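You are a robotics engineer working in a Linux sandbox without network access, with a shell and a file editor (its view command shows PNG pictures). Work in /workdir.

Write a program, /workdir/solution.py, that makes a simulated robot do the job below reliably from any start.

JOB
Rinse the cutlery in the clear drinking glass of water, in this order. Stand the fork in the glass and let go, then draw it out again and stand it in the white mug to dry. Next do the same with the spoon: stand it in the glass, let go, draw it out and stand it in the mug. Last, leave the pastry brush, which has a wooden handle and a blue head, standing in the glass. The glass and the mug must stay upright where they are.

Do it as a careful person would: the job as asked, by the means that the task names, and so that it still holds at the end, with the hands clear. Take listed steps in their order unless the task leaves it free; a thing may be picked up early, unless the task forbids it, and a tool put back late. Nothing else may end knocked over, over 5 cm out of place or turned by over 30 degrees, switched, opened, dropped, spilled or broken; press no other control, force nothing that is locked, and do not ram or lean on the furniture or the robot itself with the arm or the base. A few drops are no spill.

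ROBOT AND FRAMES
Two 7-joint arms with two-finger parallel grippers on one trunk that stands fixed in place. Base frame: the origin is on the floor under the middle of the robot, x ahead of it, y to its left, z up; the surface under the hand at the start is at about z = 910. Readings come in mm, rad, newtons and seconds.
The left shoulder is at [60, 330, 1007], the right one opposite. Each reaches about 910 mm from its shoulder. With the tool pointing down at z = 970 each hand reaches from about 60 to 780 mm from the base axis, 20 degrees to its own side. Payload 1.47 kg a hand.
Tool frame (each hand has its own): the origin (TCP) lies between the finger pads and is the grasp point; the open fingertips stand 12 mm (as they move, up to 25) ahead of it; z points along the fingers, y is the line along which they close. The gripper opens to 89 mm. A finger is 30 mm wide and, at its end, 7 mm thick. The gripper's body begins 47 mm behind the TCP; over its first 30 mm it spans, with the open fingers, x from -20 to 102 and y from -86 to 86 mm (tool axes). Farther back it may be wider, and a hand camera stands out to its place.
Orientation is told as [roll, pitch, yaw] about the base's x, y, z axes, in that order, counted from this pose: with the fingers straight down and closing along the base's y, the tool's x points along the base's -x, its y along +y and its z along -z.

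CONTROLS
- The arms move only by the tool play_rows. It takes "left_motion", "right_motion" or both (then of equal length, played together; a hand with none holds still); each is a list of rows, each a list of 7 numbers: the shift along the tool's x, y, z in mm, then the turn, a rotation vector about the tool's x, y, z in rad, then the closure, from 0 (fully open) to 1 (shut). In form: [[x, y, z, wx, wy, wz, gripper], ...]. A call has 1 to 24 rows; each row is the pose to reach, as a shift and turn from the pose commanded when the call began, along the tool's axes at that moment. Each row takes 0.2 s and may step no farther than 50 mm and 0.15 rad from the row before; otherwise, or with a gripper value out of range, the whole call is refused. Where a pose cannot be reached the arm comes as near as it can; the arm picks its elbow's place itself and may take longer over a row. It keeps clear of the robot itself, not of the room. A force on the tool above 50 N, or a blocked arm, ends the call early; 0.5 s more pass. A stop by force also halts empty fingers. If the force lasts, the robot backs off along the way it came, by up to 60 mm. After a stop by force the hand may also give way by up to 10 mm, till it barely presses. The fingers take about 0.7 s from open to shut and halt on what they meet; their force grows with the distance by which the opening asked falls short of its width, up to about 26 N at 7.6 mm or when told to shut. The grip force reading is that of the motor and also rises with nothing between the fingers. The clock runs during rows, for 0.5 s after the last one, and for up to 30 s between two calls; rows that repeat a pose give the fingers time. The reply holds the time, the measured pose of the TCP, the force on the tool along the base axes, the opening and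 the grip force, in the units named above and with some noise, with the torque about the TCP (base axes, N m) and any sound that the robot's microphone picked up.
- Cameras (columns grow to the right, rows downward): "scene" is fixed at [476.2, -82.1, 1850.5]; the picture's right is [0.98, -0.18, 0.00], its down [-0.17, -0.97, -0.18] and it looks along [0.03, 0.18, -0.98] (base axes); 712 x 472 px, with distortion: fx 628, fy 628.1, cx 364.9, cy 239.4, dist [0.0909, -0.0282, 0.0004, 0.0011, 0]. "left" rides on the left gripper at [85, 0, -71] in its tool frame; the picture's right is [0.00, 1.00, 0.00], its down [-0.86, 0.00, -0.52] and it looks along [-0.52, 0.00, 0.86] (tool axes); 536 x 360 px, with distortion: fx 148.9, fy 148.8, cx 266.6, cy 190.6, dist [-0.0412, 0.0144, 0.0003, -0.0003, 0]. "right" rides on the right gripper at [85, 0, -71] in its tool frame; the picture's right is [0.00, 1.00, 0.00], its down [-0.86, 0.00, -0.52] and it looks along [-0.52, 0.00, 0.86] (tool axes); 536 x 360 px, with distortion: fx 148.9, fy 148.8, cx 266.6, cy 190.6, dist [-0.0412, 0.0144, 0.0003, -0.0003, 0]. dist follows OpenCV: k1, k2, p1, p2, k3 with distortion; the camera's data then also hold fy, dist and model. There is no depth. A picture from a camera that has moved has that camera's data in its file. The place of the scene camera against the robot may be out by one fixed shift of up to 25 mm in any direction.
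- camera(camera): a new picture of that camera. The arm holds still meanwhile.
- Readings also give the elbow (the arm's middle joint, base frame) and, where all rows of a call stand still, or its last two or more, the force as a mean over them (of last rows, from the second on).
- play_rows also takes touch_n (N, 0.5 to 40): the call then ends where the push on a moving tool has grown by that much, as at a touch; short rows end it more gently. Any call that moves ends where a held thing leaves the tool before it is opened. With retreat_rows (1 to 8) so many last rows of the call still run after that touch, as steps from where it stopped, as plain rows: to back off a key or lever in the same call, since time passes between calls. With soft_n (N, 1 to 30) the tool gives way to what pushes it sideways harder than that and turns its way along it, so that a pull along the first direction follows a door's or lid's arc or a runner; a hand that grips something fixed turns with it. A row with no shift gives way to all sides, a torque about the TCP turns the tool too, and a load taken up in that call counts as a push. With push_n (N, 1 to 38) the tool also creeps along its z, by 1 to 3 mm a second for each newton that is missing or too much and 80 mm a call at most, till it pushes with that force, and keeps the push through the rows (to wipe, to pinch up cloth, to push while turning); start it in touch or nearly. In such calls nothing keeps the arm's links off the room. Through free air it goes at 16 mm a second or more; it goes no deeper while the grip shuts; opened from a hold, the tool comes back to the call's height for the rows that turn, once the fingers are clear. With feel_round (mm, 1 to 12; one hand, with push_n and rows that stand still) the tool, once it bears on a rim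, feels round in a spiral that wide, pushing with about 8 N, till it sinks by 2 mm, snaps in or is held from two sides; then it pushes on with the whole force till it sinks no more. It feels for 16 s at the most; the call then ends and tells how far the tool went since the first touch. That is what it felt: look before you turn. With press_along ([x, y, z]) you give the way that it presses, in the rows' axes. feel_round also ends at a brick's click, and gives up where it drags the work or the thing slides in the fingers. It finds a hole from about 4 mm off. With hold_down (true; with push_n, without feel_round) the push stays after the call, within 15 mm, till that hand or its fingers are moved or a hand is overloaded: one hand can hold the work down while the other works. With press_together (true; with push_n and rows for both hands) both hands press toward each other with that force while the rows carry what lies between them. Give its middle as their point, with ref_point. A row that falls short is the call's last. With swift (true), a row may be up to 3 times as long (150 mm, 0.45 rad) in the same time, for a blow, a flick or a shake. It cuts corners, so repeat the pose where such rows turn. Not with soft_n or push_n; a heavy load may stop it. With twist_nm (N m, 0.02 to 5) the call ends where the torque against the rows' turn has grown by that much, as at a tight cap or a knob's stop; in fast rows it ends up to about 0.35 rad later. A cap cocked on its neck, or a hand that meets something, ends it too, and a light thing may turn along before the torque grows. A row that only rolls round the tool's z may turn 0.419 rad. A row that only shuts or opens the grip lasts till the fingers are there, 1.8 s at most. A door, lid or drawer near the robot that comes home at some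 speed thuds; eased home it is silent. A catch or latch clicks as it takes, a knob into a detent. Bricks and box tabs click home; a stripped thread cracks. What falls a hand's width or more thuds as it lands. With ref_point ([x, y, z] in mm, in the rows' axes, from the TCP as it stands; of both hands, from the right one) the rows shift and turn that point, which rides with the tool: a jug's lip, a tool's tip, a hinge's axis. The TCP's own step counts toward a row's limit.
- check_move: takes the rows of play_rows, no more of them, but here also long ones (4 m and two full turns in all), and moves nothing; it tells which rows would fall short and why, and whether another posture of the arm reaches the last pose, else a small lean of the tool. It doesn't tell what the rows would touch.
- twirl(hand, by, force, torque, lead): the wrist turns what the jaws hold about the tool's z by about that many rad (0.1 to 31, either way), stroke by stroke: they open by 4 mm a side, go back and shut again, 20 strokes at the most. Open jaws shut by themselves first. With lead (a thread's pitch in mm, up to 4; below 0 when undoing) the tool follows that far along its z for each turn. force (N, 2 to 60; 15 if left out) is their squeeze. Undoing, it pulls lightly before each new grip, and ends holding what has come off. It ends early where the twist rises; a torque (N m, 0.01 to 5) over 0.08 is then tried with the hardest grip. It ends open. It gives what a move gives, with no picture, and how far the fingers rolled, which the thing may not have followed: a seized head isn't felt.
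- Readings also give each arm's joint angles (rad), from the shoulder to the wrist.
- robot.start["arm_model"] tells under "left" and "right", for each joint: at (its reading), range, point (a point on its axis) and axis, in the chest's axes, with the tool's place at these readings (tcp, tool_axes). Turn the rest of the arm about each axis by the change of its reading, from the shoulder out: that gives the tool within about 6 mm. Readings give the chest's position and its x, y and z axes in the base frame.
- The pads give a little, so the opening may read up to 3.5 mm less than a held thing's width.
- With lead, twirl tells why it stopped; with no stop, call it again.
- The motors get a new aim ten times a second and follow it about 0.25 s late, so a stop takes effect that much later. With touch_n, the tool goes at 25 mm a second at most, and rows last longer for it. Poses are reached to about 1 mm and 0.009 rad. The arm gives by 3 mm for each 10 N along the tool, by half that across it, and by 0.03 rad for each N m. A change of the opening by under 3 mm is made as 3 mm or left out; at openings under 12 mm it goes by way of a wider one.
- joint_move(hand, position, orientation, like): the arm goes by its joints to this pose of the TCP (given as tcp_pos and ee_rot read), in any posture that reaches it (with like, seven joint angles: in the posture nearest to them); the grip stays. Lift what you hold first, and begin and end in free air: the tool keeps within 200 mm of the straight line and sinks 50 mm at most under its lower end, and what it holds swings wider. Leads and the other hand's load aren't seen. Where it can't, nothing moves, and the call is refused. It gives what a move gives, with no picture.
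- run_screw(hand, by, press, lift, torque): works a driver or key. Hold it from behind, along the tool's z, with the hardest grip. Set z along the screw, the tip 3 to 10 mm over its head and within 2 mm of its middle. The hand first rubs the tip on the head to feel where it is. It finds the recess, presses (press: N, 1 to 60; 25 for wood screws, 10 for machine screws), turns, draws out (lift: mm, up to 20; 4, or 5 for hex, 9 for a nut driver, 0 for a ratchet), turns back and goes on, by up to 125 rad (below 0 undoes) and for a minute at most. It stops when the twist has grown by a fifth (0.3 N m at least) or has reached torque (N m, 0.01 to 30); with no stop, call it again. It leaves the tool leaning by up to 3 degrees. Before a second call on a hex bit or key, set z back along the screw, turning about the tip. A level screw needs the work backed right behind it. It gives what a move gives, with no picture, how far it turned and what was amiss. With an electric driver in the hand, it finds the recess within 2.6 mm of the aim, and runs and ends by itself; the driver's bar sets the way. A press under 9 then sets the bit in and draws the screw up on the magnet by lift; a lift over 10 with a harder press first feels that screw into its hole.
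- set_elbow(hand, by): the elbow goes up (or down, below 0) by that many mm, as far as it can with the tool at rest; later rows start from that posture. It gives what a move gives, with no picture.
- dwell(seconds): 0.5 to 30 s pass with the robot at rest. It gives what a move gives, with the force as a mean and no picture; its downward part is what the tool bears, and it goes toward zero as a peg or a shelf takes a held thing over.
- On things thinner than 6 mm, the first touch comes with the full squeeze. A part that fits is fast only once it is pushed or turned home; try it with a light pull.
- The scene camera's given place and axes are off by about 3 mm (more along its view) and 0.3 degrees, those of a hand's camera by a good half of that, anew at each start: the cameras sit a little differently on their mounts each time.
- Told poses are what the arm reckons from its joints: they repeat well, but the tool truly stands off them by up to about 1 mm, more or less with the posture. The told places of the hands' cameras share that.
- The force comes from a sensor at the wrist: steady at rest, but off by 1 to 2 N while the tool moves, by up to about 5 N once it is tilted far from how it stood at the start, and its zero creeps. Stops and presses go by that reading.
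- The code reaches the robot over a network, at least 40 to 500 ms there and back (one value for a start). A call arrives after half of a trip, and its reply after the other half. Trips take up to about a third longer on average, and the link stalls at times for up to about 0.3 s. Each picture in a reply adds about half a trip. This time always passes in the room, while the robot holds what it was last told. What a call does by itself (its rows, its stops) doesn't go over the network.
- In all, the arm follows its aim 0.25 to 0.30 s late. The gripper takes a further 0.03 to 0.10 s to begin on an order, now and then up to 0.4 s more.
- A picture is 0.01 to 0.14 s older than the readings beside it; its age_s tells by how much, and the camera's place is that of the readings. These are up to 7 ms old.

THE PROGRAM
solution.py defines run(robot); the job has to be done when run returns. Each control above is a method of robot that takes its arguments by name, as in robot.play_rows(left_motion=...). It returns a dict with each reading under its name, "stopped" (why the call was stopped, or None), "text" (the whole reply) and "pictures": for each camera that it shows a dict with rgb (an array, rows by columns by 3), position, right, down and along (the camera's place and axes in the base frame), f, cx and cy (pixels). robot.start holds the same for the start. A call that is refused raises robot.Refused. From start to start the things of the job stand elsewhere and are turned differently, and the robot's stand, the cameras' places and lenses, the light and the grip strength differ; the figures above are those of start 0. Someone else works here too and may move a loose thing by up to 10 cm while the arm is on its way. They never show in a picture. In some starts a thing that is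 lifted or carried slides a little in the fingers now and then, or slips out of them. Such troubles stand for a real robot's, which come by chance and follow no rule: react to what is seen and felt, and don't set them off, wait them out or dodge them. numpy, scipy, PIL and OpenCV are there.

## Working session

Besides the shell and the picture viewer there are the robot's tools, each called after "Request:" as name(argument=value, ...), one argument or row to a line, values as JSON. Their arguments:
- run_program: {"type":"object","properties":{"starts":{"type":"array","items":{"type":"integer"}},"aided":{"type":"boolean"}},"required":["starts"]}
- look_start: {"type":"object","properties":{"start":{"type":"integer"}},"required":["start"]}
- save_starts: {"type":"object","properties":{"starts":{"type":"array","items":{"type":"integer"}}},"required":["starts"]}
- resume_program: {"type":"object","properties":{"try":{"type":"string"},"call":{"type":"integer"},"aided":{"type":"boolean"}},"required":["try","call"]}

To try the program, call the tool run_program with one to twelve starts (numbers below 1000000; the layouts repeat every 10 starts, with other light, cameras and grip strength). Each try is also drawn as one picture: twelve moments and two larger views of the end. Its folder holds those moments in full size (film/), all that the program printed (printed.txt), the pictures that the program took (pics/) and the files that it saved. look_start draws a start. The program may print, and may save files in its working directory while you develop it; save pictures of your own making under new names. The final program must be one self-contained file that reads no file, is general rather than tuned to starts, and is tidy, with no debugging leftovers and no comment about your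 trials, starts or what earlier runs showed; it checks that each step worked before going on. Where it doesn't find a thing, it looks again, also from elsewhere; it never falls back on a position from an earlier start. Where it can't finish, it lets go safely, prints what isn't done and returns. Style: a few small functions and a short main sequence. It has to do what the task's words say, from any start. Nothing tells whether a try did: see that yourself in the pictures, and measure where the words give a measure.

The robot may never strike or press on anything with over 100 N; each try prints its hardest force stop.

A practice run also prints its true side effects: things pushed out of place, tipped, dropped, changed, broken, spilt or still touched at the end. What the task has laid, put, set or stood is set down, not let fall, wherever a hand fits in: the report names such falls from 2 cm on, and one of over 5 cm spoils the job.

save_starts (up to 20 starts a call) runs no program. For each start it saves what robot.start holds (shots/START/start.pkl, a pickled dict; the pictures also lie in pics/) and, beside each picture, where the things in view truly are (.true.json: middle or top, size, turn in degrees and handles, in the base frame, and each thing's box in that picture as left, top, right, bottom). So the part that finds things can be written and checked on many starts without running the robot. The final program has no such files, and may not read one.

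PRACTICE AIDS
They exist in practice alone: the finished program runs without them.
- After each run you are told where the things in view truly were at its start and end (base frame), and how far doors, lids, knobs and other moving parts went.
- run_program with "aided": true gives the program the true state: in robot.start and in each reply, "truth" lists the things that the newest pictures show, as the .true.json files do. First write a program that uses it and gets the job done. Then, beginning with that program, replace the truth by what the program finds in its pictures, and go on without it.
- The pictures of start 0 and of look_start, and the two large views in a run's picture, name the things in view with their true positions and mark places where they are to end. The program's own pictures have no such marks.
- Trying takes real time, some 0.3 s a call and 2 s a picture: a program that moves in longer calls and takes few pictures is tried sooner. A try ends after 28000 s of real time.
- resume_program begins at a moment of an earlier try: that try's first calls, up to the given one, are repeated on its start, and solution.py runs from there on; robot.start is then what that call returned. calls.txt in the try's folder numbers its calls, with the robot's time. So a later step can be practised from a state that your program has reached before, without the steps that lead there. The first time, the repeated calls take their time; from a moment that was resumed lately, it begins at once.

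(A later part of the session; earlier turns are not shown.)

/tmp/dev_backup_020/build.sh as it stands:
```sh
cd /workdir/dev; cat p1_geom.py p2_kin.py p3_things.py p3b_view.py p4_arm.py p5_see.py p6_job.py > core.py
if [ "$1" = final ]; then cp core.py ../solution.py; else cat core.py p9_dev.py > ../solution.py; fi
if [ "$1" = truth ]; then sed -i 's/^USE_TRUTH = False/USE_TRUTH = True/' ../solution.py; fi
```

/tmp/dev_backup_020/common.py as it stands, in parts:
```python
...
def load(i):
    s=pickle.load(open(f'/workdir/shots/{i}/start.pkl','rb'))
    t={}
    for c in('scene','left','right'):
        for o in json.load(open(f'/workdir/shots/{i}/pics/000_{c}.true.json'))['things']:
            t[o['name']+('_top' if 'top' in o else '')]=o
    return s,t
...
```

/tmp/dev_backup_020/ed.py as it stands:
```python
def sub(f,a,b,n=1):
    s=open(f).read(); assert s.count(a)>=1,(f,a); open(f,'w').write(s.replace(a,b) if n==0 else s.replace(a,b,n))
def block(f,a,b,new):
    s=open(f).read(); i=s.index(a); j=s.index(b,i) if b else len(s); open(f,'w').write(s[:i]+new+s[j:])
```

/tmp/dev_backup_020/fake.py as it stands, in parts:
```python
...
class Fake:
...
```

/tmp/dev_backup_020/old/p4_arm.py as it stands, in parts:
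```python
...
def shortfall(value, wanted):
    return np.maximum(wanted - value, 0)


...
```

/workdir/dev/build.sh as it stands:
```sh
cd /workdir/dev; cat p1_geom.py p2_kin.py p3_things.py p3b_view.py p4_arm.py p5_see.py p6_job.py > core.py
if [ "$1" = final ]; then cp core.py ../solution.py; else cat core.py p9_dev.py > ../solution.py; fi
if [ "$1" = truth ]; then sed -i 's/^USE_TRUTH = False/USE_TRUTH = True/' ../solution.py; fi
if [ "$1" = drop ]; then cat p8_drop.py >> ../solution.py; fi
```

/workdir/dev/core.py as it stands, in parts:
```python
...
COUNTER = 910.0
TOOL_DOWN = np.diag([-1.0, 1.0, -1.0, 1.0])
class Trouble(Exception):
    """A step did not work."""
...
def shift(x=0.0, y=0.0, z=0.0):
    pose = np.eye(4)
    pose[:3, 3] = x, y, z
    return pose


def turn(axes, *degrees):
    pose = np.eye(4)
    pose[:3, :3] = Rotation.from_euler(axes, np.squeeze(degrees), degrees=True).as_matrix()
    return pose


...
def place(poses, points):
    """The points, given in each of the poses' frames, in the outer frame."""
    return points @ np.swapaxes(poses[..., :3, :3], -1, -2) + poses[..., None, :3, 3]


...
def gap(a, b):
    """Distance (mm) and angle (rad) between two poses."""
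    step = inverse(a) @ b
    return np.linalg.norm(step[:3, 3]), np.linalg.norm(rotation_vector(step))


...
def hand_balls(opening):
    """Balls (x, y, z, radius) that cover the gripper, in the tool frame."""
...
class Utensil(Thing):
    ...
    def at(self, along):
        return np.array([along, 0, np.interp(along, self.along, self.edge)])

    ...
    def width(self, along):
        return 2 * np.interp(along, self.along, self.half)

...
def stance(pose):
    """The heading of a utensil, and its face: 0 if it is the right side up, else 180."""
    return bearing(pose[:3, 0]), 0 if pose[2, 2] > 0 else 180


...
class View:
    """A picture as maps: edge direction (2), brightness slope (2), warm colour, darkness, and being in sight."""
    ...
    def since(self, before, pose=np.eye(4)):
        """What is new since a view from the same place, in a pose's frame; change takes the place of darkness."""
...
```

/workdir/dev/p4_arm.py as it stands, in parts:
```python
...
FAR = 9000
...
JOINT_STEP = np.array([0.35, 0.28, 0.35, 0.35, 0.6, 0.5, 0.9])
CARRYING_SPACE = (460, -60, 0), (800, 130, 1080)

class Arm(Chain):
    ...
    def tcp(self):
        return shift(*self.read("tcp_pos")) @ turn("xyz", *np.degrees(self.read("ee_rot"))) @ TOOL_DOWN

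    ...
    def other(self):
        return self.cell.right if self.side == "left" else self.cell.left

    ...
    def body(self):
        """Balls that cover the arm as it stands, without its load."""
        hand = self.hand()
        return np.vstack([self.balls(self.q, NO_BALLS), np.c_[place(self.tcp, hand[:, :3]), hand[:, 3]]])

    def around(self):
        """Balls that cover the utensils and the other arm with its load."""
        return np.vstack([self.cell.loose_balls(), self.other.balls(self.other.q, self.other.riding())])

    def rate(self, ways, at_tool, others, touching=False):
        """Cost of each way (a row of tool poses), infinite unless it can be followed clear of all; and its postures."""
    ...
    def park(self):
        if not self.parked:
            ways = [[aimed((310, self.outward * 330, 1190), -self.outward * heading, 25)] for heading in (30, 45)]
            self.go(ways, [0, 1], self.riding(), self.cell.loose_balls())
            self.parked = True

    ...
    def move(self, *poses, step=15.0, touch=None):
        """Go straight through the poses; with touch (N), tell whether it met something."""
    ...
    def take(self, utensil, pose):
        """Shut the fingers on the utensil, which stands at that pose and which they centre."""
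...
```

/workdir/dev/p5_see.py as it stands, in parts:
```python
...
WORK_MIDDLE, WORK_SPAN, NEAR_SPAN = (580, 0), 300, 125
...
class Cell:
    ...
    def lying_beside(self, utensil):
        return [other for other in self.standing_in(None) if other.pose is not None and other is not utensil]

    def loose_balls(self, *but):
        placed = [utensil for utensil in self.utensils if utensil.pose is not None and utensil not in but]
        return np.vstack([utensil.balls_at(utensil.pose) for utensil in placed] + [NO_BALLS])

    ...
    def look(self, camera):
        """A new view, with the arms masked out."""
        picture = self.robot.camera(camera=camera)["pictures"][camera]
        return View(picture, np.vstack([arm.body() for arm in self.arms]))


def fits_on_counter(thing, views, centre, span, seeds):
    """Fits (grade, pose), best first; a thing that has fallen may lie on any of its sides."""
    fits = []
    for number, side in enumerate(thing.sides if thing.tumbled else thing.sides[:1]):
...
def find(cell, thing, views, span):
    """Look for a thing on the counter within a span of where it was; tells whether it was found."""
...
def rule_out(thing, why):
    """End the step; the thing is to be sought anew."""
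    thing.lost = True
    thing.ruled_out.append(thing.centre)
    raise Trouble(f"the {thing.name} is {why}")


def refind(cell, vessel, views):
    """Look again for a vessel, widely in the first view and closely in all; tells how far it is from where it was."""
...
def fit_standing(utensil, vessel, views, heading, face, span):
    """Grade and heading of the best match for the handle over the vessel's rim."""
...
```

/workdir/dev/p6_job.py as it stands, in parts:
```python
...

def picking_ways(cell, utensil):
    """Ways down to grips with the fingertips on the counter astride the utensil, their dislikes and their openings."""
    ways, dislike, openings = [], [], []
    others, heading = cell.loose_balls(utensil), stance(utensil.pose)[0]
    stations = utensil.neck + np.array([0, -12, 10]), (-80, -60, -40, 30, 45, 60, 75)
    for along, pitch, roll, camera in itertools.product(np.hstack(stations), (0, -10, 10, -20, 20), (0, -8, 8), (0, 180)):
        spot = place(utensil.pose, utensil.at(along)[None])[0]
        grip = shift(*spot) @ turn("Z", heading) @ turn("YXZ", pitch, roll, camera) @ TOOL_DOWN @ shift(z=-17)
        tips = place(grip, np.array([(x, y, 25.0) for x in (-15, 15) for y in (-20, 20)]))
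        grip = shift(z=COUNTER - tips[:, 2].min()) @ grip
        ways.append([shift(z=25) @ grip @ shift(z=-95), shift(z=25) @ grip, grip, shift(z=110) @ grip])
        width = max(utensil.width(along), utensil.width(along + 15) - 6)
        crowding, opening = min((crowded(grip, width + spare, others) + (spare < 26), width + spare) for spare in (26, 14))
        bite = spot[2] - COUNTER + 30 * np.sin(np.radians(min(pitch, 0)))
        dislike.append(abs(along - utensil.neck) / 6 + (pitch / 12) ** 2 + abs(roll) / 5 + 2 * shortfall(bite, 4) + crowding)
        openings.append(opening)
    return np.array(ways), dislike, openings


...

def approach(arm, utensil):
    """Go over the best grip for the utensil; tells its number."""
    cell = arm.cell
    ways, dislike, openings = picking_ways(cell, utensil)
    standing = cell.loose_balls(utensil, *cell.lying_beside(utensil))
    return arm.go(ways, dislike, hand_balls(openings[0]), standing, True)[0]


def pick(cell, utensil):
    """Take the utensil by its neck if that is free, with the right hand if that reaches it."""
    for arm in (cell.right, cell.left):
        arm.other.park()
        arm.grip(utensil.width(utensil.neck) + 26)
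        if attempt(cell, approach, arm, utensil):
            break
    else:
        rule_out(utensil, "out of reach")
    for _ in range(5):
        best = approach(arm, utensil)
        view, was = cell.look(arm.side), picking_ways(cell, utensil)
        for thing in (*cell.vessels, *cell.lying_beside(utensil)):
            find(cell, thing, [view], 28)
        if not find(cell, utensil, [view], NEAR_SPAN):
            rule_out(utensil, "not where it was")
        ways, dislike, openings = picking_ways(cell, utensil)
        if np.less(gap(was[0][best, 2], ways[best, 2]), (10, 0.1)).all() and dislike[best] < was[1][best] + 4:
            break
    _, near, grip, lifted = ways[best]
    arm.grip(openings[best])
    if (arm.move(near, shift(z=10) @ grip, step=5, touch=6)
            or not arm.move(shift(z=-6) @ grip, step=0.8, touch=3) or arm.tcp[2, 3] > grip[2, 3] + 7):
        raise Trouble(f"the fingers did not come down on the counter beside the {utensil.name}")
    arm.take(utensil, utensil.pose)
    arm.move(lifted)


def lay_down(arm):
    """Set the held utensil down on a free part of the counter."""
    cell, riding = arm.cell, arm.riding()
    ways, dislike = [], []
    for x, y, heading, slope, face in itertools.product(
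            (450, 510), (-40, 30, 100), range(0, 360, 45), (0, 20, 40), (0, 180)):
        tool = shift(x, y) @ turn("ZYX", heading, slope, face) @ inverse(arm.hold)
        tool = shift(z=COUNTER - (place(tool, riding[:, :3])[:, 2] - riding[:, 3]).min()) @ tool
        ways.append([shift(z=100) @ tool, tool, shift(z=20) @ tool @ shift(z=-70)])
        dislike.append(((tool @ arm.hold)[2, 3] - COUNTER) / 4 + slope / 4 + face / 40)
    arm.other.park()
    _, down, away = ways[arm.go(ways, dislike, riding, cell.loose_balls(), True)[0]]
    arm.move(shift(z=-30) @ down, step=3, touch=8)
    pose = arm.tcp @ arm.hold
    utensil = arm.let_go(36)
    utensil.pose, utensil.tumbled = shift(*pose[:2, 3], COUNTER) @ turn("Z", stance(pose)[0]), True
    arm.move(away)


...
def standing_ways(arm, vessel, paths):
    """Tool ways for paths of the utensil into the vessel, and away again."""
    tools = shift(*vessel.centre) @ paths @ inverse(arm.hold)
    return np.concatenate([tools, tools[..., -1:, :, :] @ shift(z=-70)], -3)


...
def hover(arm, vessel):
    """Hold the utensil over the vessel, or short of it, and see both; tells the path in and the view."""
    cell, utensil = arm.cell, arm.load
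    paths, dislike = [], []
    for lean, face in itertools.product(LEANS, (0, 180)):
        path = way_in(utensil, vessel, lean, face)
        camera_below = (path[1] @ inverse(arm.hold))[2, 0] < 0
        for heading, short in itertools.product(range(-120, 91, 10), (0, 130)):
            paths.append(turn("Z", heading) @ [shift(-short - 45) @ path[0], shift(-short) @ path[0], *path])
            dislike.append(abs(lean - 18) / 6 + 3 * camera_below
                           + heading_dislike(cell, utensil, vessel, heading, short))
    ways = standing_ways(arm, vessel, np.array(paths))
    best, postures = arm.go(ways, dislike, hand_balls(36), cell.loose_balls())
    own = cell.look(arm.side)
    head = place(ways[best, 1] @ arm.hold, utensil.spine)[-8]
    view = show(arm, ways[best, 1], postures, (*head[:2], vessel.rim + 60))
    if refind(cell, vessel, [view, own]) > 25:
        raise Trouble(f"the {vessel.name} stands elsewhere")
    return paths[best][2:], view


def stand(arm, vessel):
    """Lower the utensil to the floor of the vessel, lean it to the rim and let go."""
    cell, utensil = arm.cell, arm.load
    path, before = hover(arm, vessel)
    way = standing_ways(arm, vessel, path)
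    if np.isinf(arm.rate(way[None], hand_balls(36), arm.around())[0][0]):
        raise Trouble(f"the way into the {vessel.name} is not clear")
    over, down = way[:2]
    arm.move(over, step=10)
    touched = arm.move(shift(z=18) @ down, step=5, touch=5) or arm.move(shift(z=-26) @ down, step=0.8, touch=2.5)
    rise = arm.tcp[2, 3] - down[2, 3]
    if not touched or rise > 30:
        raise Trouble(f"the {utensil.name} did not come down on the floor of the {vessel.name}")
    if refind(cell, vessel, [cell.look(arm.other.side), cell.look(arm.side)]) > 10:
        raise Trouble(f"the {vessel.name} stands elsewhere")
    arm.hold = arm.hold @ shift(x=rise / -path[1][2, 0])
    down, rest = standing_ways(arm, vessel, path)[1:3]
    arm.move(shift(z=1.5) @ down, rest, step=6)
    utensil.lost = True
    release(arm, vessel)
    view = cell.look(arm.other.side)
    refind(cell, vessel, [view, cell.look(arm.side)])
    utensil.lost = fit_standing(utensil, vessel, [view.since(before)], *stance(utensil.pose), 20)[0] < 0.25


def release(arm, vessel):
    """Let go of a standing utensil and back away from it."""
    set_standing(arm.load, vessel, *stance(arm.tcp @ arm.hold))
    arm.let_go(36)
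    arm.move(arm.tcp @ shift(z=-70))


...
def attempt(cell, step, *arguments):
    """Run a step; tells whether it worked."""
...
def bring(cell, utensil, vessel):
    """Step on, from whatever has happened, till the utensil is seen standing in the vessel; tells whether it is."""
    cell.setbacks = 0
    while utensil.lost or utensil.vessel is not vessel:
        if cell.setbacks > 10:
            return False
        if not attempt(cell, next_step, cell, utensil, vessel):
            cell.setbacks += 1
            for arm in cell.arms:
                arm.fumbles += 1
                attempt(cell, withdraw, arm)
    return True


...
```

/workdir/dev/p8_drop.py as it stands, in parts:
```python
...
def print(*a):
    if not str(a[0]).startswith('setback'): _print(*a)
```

```bash
cd /workdir/dev; python - <<'EOF'
from ed import *
f='p6_job.py'
block(f,'def picking_ways','def approach','''def grip_on_counter(spot, heading, pitch, roll, camera):
    """Tool pose with the fingertips on the counter, astride a spot of a utensil with that heading."""
    grip = shift(*spot) @ turn("Z", heading) @ turn("YXZ", pitch, roll, camera) @ TOOL_DOWN @ shift(z=-17)
    tips = place(grip, np.array([(x, y, 25.0) for x in (-15, 15) for y in (-20, 20)]))
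    return shift(z=COUNTER - tips[:, 2].min()) @ grip


def crowding(grip, opening, others):
    """How badly the fingertips would meet other utensils."""
    tips = place(grip, np.array([(x, side * (opening / 2 + 4), 20) for x in (-11, 0, 11) for side in (-1, 1)]))
    room = (np.linalg.norm(tips[:, None, :2] - others[:, :2], axis=2) - others[:, 3]).min(initial=FAR)
    return shortfall(room, 14) ** 2 / 8


def picking_ways(cell, utensil):
    """Ways down to grips on a lying utensil and up again, how little each is liked, and the opening for each."""
    ways, dislike, openings = [], [], []
    others, neck = cell.loose_balls(utensil), utensil.neck
    for along, pitch, roll, camera in itertools.product(
            (neck, neck - 12, neck + 10, -40, -60, -80, 48, 60, 75), (0, -10, 10, -20, 20), (0, -8, 8), (0, 180)):
        spot, widths = place(utensil.pose, utensil.at(along)[None])[0], utensil.width(along + np.array([-10, 0, 10]))
        grip = grip_on_counter(spot, stance(utensil.pose)[0], pitch, roll, camera)
        tight, opening = min((crowding(grip, widths.max() + spare, others) + 2 * (spare < 26), widths.max() + spare)
                             for spare in (26, 16))
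        bite = spot[2] - COUNTER + 30 * np.sin(np.radians(min(pitch, 0)))
        unsafe = 2 * shortfall(bite, 4) + shortfall(5, np.ptp(widths))   # too low to pinch, or wedge-shaped
        ways.append([shift(z=25) @ grip @ shift(z=-95), shift(z=25) @ grip, grip, shift(z=95) @ grip])
        dislike.append(abs(along - neck) / 6 + (pitch / 12) ** 2 + abs(roll) / 5 + tight + unsafe)
        openings.append(opening)
    return np.array(ways), dislike, openings


''')
block(f,'def pick(','def lay_down','''def aim_at(arm, utensil):
    """Approach and look till the utensil lies as the grip was planned; tells the way down and up, and the opening."""
    cell = arm.cell
    for _ in range(5):
        best = approach(arm, utensil)
        planned, was_dislike, _ = picking_ways(cell, utensil)
        view = cell.look(arm.side)
        for thing in (*cell.vessels, *cell.lying_beside(utensil)):
            find(cell, thing, [view], 28)
        if not find(cell, utensil, [view], NEAR_SPAN):
            rule_out(utensil, "not where it was")
        ways, dislike, openings = picking_ways(cell, utensil)
        if np.less(gap(planned[best, 2], ways[best, 2]), (10, 0.1)).all() and dislike[best] < was_dislike[best] + 4:
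            break
    return ways[best, 1:], openings[best]


def pick(cell, utensil):
    """Take the utensil by its neck if that is free, with the right hand if that reaches it."""
    for arm in (cell.right, cell.left):
        arm.other.park()
        arm.grip(utensil.width(utensil.neck) + 26)
        if attempt(cell, approach, arm, utensil):
            break
    else:
        rule_out(utensil, "out of reach")
    (near, grip, lifted), opening = aim_at(arm, utensil)
    arm.grip(opening)
    if (arm.move(near, shift(z=10) @ grip, step=5, touch=6)
            or not arm.move(shift(z=-6) @ grip, step=0.8, touch=3) or arm.tcp[2, 3] > grip[2, 3] + 7):
        raise Trouble(f"the fingers did not come down on the counter beside the {utensil.name}")
    arm.take(utensil, utensil.pose)
    arm.move(lifted)


''')
sub(f,'''    if refind(cell, vessel, [view, own]) > 25:
        raise Trouble(f"the {vessel.name} stands elsewhere")
''','''    check_place(cell, vessel, [view, own], 25)
''')
block(f,'def stand(','def release','''def check_place(cell, vessel, views, tolerance):
    if refind(cell, vessel, views) > tolerance:
        raise Trouble(f"the {vessel.name} stands elsewhere")


def lower(arm, vessel, path):
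    """Take the utensil over the vessel and down till it touches the floor, which tells how far it sticks out."""
    cell, way = arm.cell, standing_ways(arm, vessel, path)
    if np.isinf(arm.rate(way[None], hand_balls(36), arm.around())[0][0]):
        raise Trouble(f"the way into the {vessel.name} is not clear")
    arm.move(way[0], step=10)
    check_place(cell, vessel, cell.look_with_both(arm), 12)
    over, down = standing_ways(arm, vessel, path)[:2]
    touched = arm.move(over, shift(z=18) @ down, step=5, touch=5) or arm.move(shift(z=-26) @ down, step=0.8, touch=2.5)
    rise = arm.tcp[2, 3] - down[2, 3]
    if not touched or rise > 30:
        raise Trouble(f"the {arm.load.name} did not come down on the floor of the {vessel.name}")
    check_place(cell, vessel, cell.look_with_both(arm), 10)
    arm.hold = arm.hold @ shift(x=rise / -path[1][2, 0])


def stand(arm, vessel):
    """Lower the utensil into the vessel, lean it to the rim, let go, and see whether it stands there."""
    cell, utensil = arm.cell, arm.load
    path, before = hover(arm, vessel)
    lower(arm, vessel, path)
    down, rest = standing_ways(arm, vessel, path)[1:3]
    arm.move(shift(z=1.5) @ down, rest, step=6)
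    utensil.lost = True
    release(arm, vessel)
    views = cell.look_with_both(arm)
    refind(cell, vessel, views)
    utensil.lost = fit_standing(utensil, vessel, [views[0].since(before)], *stance(utensil.pose), 20)[0] < 0.25


''')
sub(f,'if cell.setbacks > 10:','if cell.setbacks > 14:')
sub('p5_see.py','''        return View(picture, np.vstack([arm.body() for arm in self.arms]))
''','''        return View(picture, np.vstack([arm.body() for arm in self.arms]))

    def look_with_both(self, arm):
        """Views from the hand that watches and from the hand that works."""
        return [self.look(arm.other.side), self.look(arm.side)]
''')
sub('p4_arm.py','(800, 130, 1080)','(800, 130, 1080)')
EOF
sh build.sh; cat > t34.py <<'EOF'
# where the right hand carries things
import sys,fake,numpy as np,os
M=fake.M; os.chdir('/tmp'); M['CARRYING_SPACE']=eval(sys.argv[1]); P=[]
_s=M['Arm'].swing
def swing(s,q):
    r=_s(s,q)
    if s.load: P.append((s.side=='left',*(s.tcp@s.hold)[:3,3]))
    return r
M['Arm'].swing=swing; n=0;c=0
for i in range(10):
    M['TEXT'].clear(); M['LOG'].clear(); M['TRUTH'].clear(); f=fake.Fake(i); M['run'](f); n+=sum('NO ROUTE' in l for l in M['TEXT']); c+=f.n
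P=np.array(P); np.set_printoptions(suppress=True,precision=0); print(sys.argv[1],'no route',n,'calls',c)
for k in (0,1): print(k,(P[:,0]==k).sum(),np.quantile(P[P[:,0]==k,1:],[0,.1,.5,.9,1],axis=0).T.tolist().__repr__().replace('.0','')[:0],*np.quantile(P[P[:,0]==k,1:],[0,.1,.5,.9,1],axis=0).T)
EOF
export OMP_NUM_THREADS=1; python t34.py "(460,-60,0),(800,130,1080)" & python t34.py "(490,-60,0),(800,110,1020)"; wait
```

```text
(490,-60,0),(800,110,1020) no route 3 calls 3178
0 131  [366. 423. 483. 517. 630.] [-120.  -18.   29.  129.  184.] [ 960.  988. 1026. 1080. 1120.]
1 288  [263. 440. 548. 715. 806.] [-119.  -25.  115.  198.  254.] [1004. 1048. 1114. 1136. 1218.]
(460,-60,0),(800,130,1080) no route 3 calls 3161
0 125  [363. 425. 483. 530. 620.] [-76. -14.  34. 124. 189.] [ 975. 1012. 1050. 1085. 1120.]
1 277  [263. 444. 548. 718. 806.] [-119.  -17.  116.  196.  254.] [1004. 1056. 1114. 1134. 1218.]
```

```bash
cd /workdir/dev; ls; cat build.sh; cat p1_geom.py p2_kin.py p3_things.py
```

```text
a1.py
a2.py
a3.py
build.sh
common.py
core.py
crop.py
data.py
e1.py
e2.py
e3.py
ed.py
ev.py
fake.py
heads.py
lib.py
old
ov.py
ov2.py
p1_geom.py
p2_kin.py
p3_things.py
p3b_view.py
p3c_fit.py
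p4_arm.py
p5_aided.py
p5_see.py
p6_job.py
p7_test.py
p8_drop.py
p8_lay.py
p9_dev.py
rims.py
shape.py
shape2.py
sheet.py
stats.py
t1.py
t10.py
t11.py
t12.py
t13.py
t2.py
t20.py
t21.py
t22.py
t23.py
t24.py
t25.py
t26.py
t27.py
t28.py
t3.py
t30.py
t31.py
t32.py
t33.py
t34.py
t4.py
t5.py
t6.py
t7.py
t8.py
t9.py
v0.py
v1.py
v10.py
v2.py
v3.py
v4.py
v5.py
v6.py
v7.py
v8.py
v9.py
cd /workdir/dev; cat p1_geom.py p2_kin.py p3_things.py p3b_view.py p4_arm.py p5_see.py p6_job.py > core.py
if [ "$1" = final ]; then cp core.py ../solution.py; else cat core.py p9_dev.py > ../solution.py; fi
if [ "$1" = truth ]; then sed -i 's/^USE_TRUTH = False/USE_TRUTH = True/' ../solution.py; fi
if [ "$1" = drop ]; then cat p8_drop.py >> ../solution.py; fi
"""Rinse the fork and the spoon in the glass, stand them in the mug, and leave the pastry brush in the glass.

Things are found by matching their outlines in the pictures. The right hand picks a utensil up by its neck and
offers the handle to the left hand, which stands it head down in a vessel while the right hand's camera watches.
Each step is checked by sight or by feel, and the next one is chosen from what has really happened.
Lengths are in mm, forces in N, joint angles in rad and other angles in degrees.
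"""
import copy
import itertools

import cv2
import numpy as np
from scipy.spatial.transform import Rotation

COUNTER = 910.0
TOOL_DOWN = np.diag([-1.0, 1.0, -1.0, 1.0])


class Trouble(Exception):
    """A step did not work."""


# ---------------------------------------------------------------- poses (4 x 4, mm)

def shift(x=0.0, y=0.0, z=0.0):
    pose = np.eye(4)
    pose[:3, 3] = x, y, z
    return pose


def turn(axes, *degrees):
    pose = np.eye(4)
    pose[:3, :3] = Rotation.from_euler(axes, np.squeeze(degrees), degrees=True).as_matrix()
    return pose


def shifts(x=0.0, y=0.0, z=0.0):
    offsets = np.stack(np.broadcast_arrays(x, y, z), -1)
    poses = np.tile(np.eye(4), (len(offsets), 1, 1))
    poses[:, :3, 3] = offsets
    return poses


def turns(axis, degrees):
    poses = np.tile(np.eye(4), (len(degrees), 1, 1))
    poses[:, :3, :3] = Rotation.from_euler(axis, np.c_[degrees], degrees=True).as_matrix()
    return poses


def inverse(pose):
    return np.linalg.inv(pose)


def place(poses, points):
    """The points, given in each of the poses' frames, in the outer frame."""
    return points @ np.swapaxes(poses[..., :3, :3], -1, -2) + poses[..., None, :3, 3]


def rotation_vector(matrices):
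    return Rotation.from_matrix(matrices[..., :3, :3]).as_rotvec()


def between(a, b, share):
    """The pose at that share of the way from a to b."""
    pose = a + (b - a) * share
    step = rotation_vector(inverse(a) @ b) * share
    pose[..., :3, :3] = a[..., :3, :3] @ Rotation.from_rotvec(step).as_matrix()
    return pose


def gap(a, b):
    """Distance (mm) and angle (rad) between two poses."""
    step = inverse(a) @ b
    return np.linalg.norm(step[:3, 3]), np.linalg.norm(rotation_vector(step))


def aimed(point, heading, pitch):
    """Tool pose with the fingers swung up from straight down toward a heading, camera on top."""
    return shift(*point) @ turn("ZY", heading + 180, pitch) @ TOOL_DOWN


def unit(vectors):
    return vectors / np.linalg.norm(vectors, axis=-1, keepdims=True)


def climb(vector):
    """The turn about y that takes the x axis to the vector."""
    return turn("Y", -np.degrees(np.arctan2(vector[2], vector[0])))


def bearing(vector):
    return np.degrees(np.arctan2(vector[1], vector[0]))


def shortfall(value, wanted):
    return np.maximum(wanted - value, 0)

# ---------------------------------------------------------------- arm model

def hand_balls(opening):
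    """Balls (x, y, z, radius) that cover the gripper, in the tool frame."""
    half = opening / 2
    balls = [(-45, 0, -100, 24), (88, 0, -82, 24), (58, 0, -107, 12)]
    balls += [(0, 0, z, 45) for z in (-170, -215, -262)]
    for side in (-1, 1):
        balls += [(x, side * (half + 4), z, 8) for x in (-8, 8) for z in (17, 2, -13)]
        balls += [(0, side * (half + 16), -30, 15), (0, side * (39 + 0.75 * half), -45 - half / 2, 15)]
        balls += [(0, side * 23, z, radius) for z, radius in ((-70, 30), (-100, 32), (-130, 35))]
    return np.array(balls, float)


class Chain:
    """Kinematics of one arm, for many postures at once."""

    def __init__(self, model, chest):
        self.at = np.array(model["at"])
        self.low, self.high = np.array(model["range"]).T
        self.low[1] = max(self.low[1], -1.15)   # keeps the elbow from going far behind the back
        self.points = np.array(model["point"]) + chest
        self.axes = unit(np.array(model["axis"]))
        self.tool = shift(*np.add(model["tcp"], chest))
        self.tool[:3, :3] = Rotation.from_matrix(np.transpose(model["tool_axes"])).as_matrix()
        self.twists = np.zeros((7, 4, 4))
        self.twists[:, :3, :3] = np.cross(np.eye(3), self.axes[:, None])
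        self.twists[:, :3, 3] = np.cross(self.points, self.axes)
        shoulder, top, elbow, wrist = self.points[[0, 2, 3, 5]]
        upper, fore = top - shoulder, self.axes[4] * ((wrist - elbow) @ self.axes[4])
        out_elbow, out_wrist = np.sign(shoulder[1]) * self.axes[[3, 5]]
        cover = [(1, shoulder, 80), (1, shoulder + 0.45 * upper, 65),   # link, centre, radius
                 (2, shoulder + 0.75 * upper + 50 * out_elbow, 65), (2, elbow + 95 * out_elbow, 62),
                 (3, elbow + 15 * out_elbow, 65), (3, wrist - 0.8 * fore, 65),
                 (3, wrist - 0.8 * fore + 85 * out_elbow, 55),
                 (4, wrist - 0.52 * fore + 15 * out_wrist, 58), (4, wrist - 0.26 * fore + 70 * out_wrist, 50),
                 (4, wrist + 65 * out_wrist, 55), (5, wrist, 56)]
        self.cover_links, self.cover_points, self.cover_radii = (np.array(column) for column in zip(*cover))

    def links(self, q):
        """How each link has moved from where the model has it."""
        angle = (q - self.at)[..., None, None]
        steps = np.eye(4) + np.sin(angle) * self.twists + (1 - np.cos(angle)) * (self.twists @ self.twists)
        return np.stack(list(itertools.accumulate(np.moveaxis(steps, -3, 0), np.matmul)), -3)

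    def pose(self, q):
        return self.links(q)[..., 6, :, :] @ self.tool

    def solve(self, goals, q, rounds):
        """Move the postures onto the goal poses by least joint motion; also tells what is left."""
        for _ in range(rounds):
            links = self.links(q)
            tool = links[:, 6] @ self.tool
            miss = np.c_[goals[:, :3, 3] - tool[:, :3, 3], 200 * rotation_vector(goals @ inverse(tool))]
            axes = (links[..., :3, :3] @ self.axes[..., None])[..., 0]
            levers = tool[:, None, :3, 3] - place(links, self.points[:, None])[:, :, 0]
            effect = np.concatenate([np.cross(axes, levers), 200 * axes], 2)
            damped = effect.swapaxes(1, 2) @ effect + 100 * np.eye(6)
            step = (effect @ np.linalg.solve(damped, miss[..., None]))[..., 0]
            q = q + step / np.maximum(1, np.abs(step).max(1, keepdims=True) / 0.4)
        return q, np.linalg.norm(miss, axis=1)

    def first_guess(self, goals, swivel):
        """Elbow-up postures that face the goals, with the hand rolled about right."""
        q = np.tile([0.0, 0.1, 0.0, 1.5, 0.0, 1.2, 0.0], (len(goals), 1))
        wrist = place(goals, np.array([[0, 0, -240.0]]))[:, 0] - self.points[0]
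        q[:, 0] = np.arctan2(wrist[:, 1], wrist[:, 0]) * self.axes[0, 2] - swivel
        q[:, 2] = swivel
        left = inverse(self.pose(q)) @ goals
        roll = np.arctan2(left[:, 1, 0] - left[:, 0, 1], left[:, 0, 0] + left[:, 1, 1])
        q[:, 6] = roll * np.sign(self.axes[6] @ self.tool[:3, 2])
        return q

    def follow(self, ways, swivel):
        """Postures along each way (a row of poses) and whether the way can be followed."""
        q, miss = self.solve(ways[:, 0], self.first_guess(ways[:, 0], swivel), 25)
        q[:, 6] = (q[:, 6] + np.pi) % (2 * np.pi) - np.pi
        postures, fine = [q], miss < 1
        for k, share in itertools.product(range(1, ways.shape[1]), (1 / 3, 2 / 3, 1)):
            q, miss = self.solve(between(ways[:, k - 1], ways[:, k], share), q, 5)
            fine &= (miss < 1) & (np.abs(q - postures[-1]).max(1) < 0.7)
            postures.append(q)
        return np.stack(postures, 1), fine

    def balls(self, q, at_tool):
        """Balls that cover the arm in these postures; at_tool ride in the tool frame."""
        links = self.links(q)
        centres = np.concatenate([place(links[..., self.cover_links, :, :], self.cover_points[:, None])[..., 0, :],
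                                  place(links[..., 6, :, :] @ self.tool, at_tool[:, :3])], -2)
        radii = np.r_[self.cover_radii, at_tool[:, 3]]
        return np.concatenate([centres, np.broadcast_to(radii[:, None], centres.shape[:-1] + (1,))], -1)



# ---------------------------------------------------------------- the things

def strokes(line, edge=0, rise=0, warm=0, dark=0, new=0):
    """Rows (start, end, weights) that trace a line, with the weight of each clue that is sought along it."""
    return np.c_[line[:-1], line[1:], np.tile([edge, rise, warm, dark, new], (len(line) - 1, 1))]


def end_marks(spine):
    """A utensil that comes into a picture changes it along its length, and not beyond its ends."""
    beyond = [spine[end] + np.outer(np.arange(3, 22, 3), unit(spine[end] - spine[inner]))
              for end, inner in ((0, 4), (-1, -5))]
    return [strokes(spine, new=3)] + [strokes(line, new=-6) for line in beyond]


def wood_marks(spine):
    """The handle is warm in colour and the head is blue."""
    return [strokes(spine[:42], warm=2.5), strokes(spine[43:], warm=-5)]


def steel_marks(spine):
    """The handle is darker than the counter, and no line runs on beyond the ends."""
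    beyond = [spine[end] + np.outer(np.arange(8, 42, 3), (way, 0, 0)) for end, way in ((0, -1), (-1, 1))]
    return [strokes(spine[:38], dark=0.5)] + [strokes(line, edge=-2, dark=-1.5) for line in beyond]


class Thing:
    """What is known of a thing of the job."""

    def __init__(self, name, sure):
        self.name = name
        self.sure = sure      # the grade from which a match counts
        self.pose = None      # in the base frame, while no hand holds it
        self.lost = True      # whether it has to be sought
        self.sought = 0       # how many outlooks have been tried for it
        self.ruled_out = []   # places where it was not
        self.vessel = None    # the vessel that it stands in
        self.tumbled = False  # whether it may have turned over
        self.fell = False     # whether it fell to where it is
        self.sides = [np.eye(4)]   # its poses on the counter, the usual one first

    @property
    def centre(self):
        return self.pose[:2, 3]


class Utensil(Thing):
    """Own frame: x runs from the handle to the head, z = 0 is the top that it lies on."""

    half_turn = 180

    def __init__(self, name, sure, steel, neck, thickness, stations):
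        super().__init__(name, sure)
        self.steel, self.neck, self.thickness = steel, neck, thickness
        stations = np.array(stations, float)
        self.along = np.linspace(stations[0, 0], stations[-1, 0], 60)
        self.half, self.edge, keel = (np.interp(self.along, stations[:, 0], stations[:, k]) for k in (1, 2, 3))
        corners = [self.line(side * self.half, self.edge + face * thickness / 2)
                   for side in (-1, 1) for face in (-1, 1)]
        self.sections = np.stack(corners + [self.line(0, keel - thickness / 2)], 1)
        self.spine = self.line(0, self.edge)
        self.balls = np.c_[self.spine, self.half + 4][np.linspace(2, 57, 11).astype(int)]
        self.marks = np.vstack(end_marks(self.spine) + (steel_marks if steel else wood_marks)(self.spine))

    def line(self, y, z):
        return np.stack(np.broadcast_arrays(self.along, y, z), 1)

    def at(self, along):
        return np.array([along, 0, np.interp(along, self.along, self.edge)])

    def rolled(self, along, degrees):
        """Its pose after a roll about its own course at that place."""
        course = shift(*self.at(along)) @ climb(self.at(along + 12) - self.at(along - 12))
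        return course @ turn("X", degrees) @ inverse(course)

    def add_side(self, roll, pitch):
        """Note a way that it can lie after a fall."""
        pose = turn("YX", pitch, roll) @ shift(*-self.at(0))
        self.sides.append(shift(z=-place(pose, self.sections)[..., 2].min()) @ pose)

    def width(self, along):
        return 2 * np.interp(along, self.along, self.half)

    def balls_at(self, pose):
        return np.c_[place(pose, self.balls[:, :3]), self.balls[:, 3]]

    def outline(self, eye):
        """Strokes of its silhouette and marks, seen from a point of its own frame."""
        across = np.cross(np.gradient(self.spine, axis=0), self.spine - eye)
        reach = (self.sections * across[:, None]).sum(2)
        one, other = (self.sections[np.arange(60), pick(reach, 1)] for pick in (np.argmin, np.argmax))
        ends = np.linspace(other[0], one[0], 4), np.linspace(one[-1], other[-1], 2 + int(self.half[-1]))
        edges = np.vstack([strokes(line, edge=1, rise=0.5) for line in (one, other[::-1], *ends)])
        edges[edges[:, 0] > 20, 6] = 3
        beside = [strokes(line[:34], dark=-0.7 * self.steel)
                  for line in (one - 8 * unit(across), other + 8 * unit(across))]
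        return np.vstack([edges, self.marks, *beside])

    def handle_outline(self, eye):
        outline = self.outline(eye)
        return outline[outline[:, 0] < -10]


class Vessel(Thing):
    """Own frame: on the counter, under its axis."""

    half_turn = 0

    def __init__(self, name, sure, radius, floor, rim, bores, rings):
        super().__init__(name, sure)
        self.radius, self.floor, self.rim, self.bores = radius, COUNTER + floor, COUNTER + rim, bores
        self.spine, self.half = np.zeros((1, 3)), bores[0]
        circle = np.exp(2j * np.pi * np.arange(61) / 60)
        self.rings = np.vstack([strokes(np.c_[r * circle.real, r * circle.imag, np.full(61, rim)], **clues)
                                for r, clues in rings.items()])

    def bore(self, z):
        return np.interp(z, (self.floor, self.rim), self.bores)

    def outline(self, eye):
        return self.rings


def make_utensils():
    """A station is a place along the utensil, its half width, and the heights of its edge and keel."""
    fork = Utensil("fork", sure=0.43, steel=True, neck=-5, thickness=2.4, stations=[
        (-97.5, 2, 1.2, 1.2), (-94, 4.5, 1.4, 1.4), (-88, 5, 2, 2), (-50, 4.6, 6, 6), (-10, 3.4, 10, 10),
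        (10, 2.8, 11, 11), (18, 3.2, 10, 10), (26, 6.5, 8, 8), (36, 10.8, 4.5, 4.5), (45, 12, 2, 2),
        (53, 12.2, 1.2, 1.2), (65, 12, 3.5, 3.5), (80, 11.6, 10.5, 10.5), (97.5, 11, 21, 21)])
    spoon = Utensil("spoon", sure=0.43, steel=True, neck=5, thickness=2.2, stations=[
        (-94.5, 2, 1.2, 1.2), (-91, 5, 1.5, 1.5), (-85, 5.5, 2.2, 2.2), (-26, 4.4, 11, 11), (10, 3.1, 16, 16),
        (22, 2.7, 17, 17), (31, 2.8, 15, 15), (34, 6, 13.5, 11), (38, 11.5, 12.5, 6.5), (48, 17, 12, 2.5),
        (62, 19.3, 12.5, 1), (78, 15.7, 13.5, 4), (89, 9, 14.5, 9), (94.5, 2, 15, 15)])
    brush = Utensil("pastry brush", sure=0.6, steel=False, neck=0, thickness=9, stations=[
        (-103.5, 3, 5, 5), (-100, 7.5, 5, 5), (-94, 9.2, 5, 5), (-30, 8.6, 5, 5), (5, 10.5, 5, 5), (39, 14, 5, 5),
        (41, 17.5, 5.5, 5.5), (103, 17, 5.5, 5.5)])
    for utensil, roll, pitch in ((fork, 180, -6), (fork, 97, -3), (fork, -97, -3), (spoon, 180, -4), (brush, 90, -3.5)):
        utensil.add_side(roll, pitch)
    return fork, spoon, brush


def make_vessels():
    glass = Vessel("glass", sure=0.45, radius=42, floor=12, rim=92, bores=(31, 37),
                   rings={37: {"rise": -1}, 40.5: {"rise": 1}})
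    mug = Vessel("mug", sure=0.6, radius=58, floor=7, rim=95, bores=(34, 35),
                 rings={34.5: {"rise": 1}, 39.5: {"edge": 0.6}})
    return glass, mug


def overlap(thing, pose, other, other_pose):
    """The share of a thing's spine that lies over the other thing."""
    offsets = place(pose, thing.spine)[:, None, :2] - place(other_pose, other.spine)[:, :2]
    return (np.linalg.norm(offsets, axis=2) < other.half + 5).any(1).mean()


def leaning(utensil, vessel, lean, face, margin):
    """Pose on the floor of a vessel at the origin, head toward its +x wall; and the gap left at the rim."""
    pose = turn("YX", 90 - lean, face)
    points = place(pose, utensil.sections.reshape(-1, 3))
    rise = vessel.floor - points[:, 2].min()
    x, y, z = points[points[:, 2] + rise < vessel.rim + 2].T
    reach = np.sqrt(vessel.bore(z + rise) ** 2 - y ** 2)
    ahead = (reach - x).min() - margin
    return shift(ahead, 0, rise) @ pose, (reach + x + ahead).min()


def resting(utensil, vessel, face, margin=0.0):
    """Pose leant so far that it comes within the margin of the rim."""
    poses = (leaning(utensil, vessel, lean, face, margin) for lean in np.arange(55, 10, -0.5))
    return next(pose for pose, spare in poses if spare > margin)


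def way_in(utensil, vessel, lean, face):
    """Poses over the rim, on the floor, and leant to the rim, for a vessel at the origin."""
    spare = leaning(utensil, vessel, lean, face, 0)[1]
    down = leaning(utensil, vessel, lean, face, np.clip(0.3 * spare, 4, 10))[0]
    over = shift(z=vessel.rim - vessel.floor + 34) @ down
    over[0, 3] -= place(over, utensil.spine[-8:]).mean(0)[0]
    return np.array([over, down, shift(z=1) @ resting(utensil, vessel, face, 2.5)])


def stance(pose):
    """The heading of a utensil, and its face: 0 if it is the right side up, else 180."""
    return bearing(pose[:3, 0]), 0 if pose[2, 2] > 0 else 180


def apart(heading, utensil):
    """Degrees between a heading and that of a utensil."""
    return abs((heading - stance(utensil.pose)[0] + 180) % 360 - 180)
```

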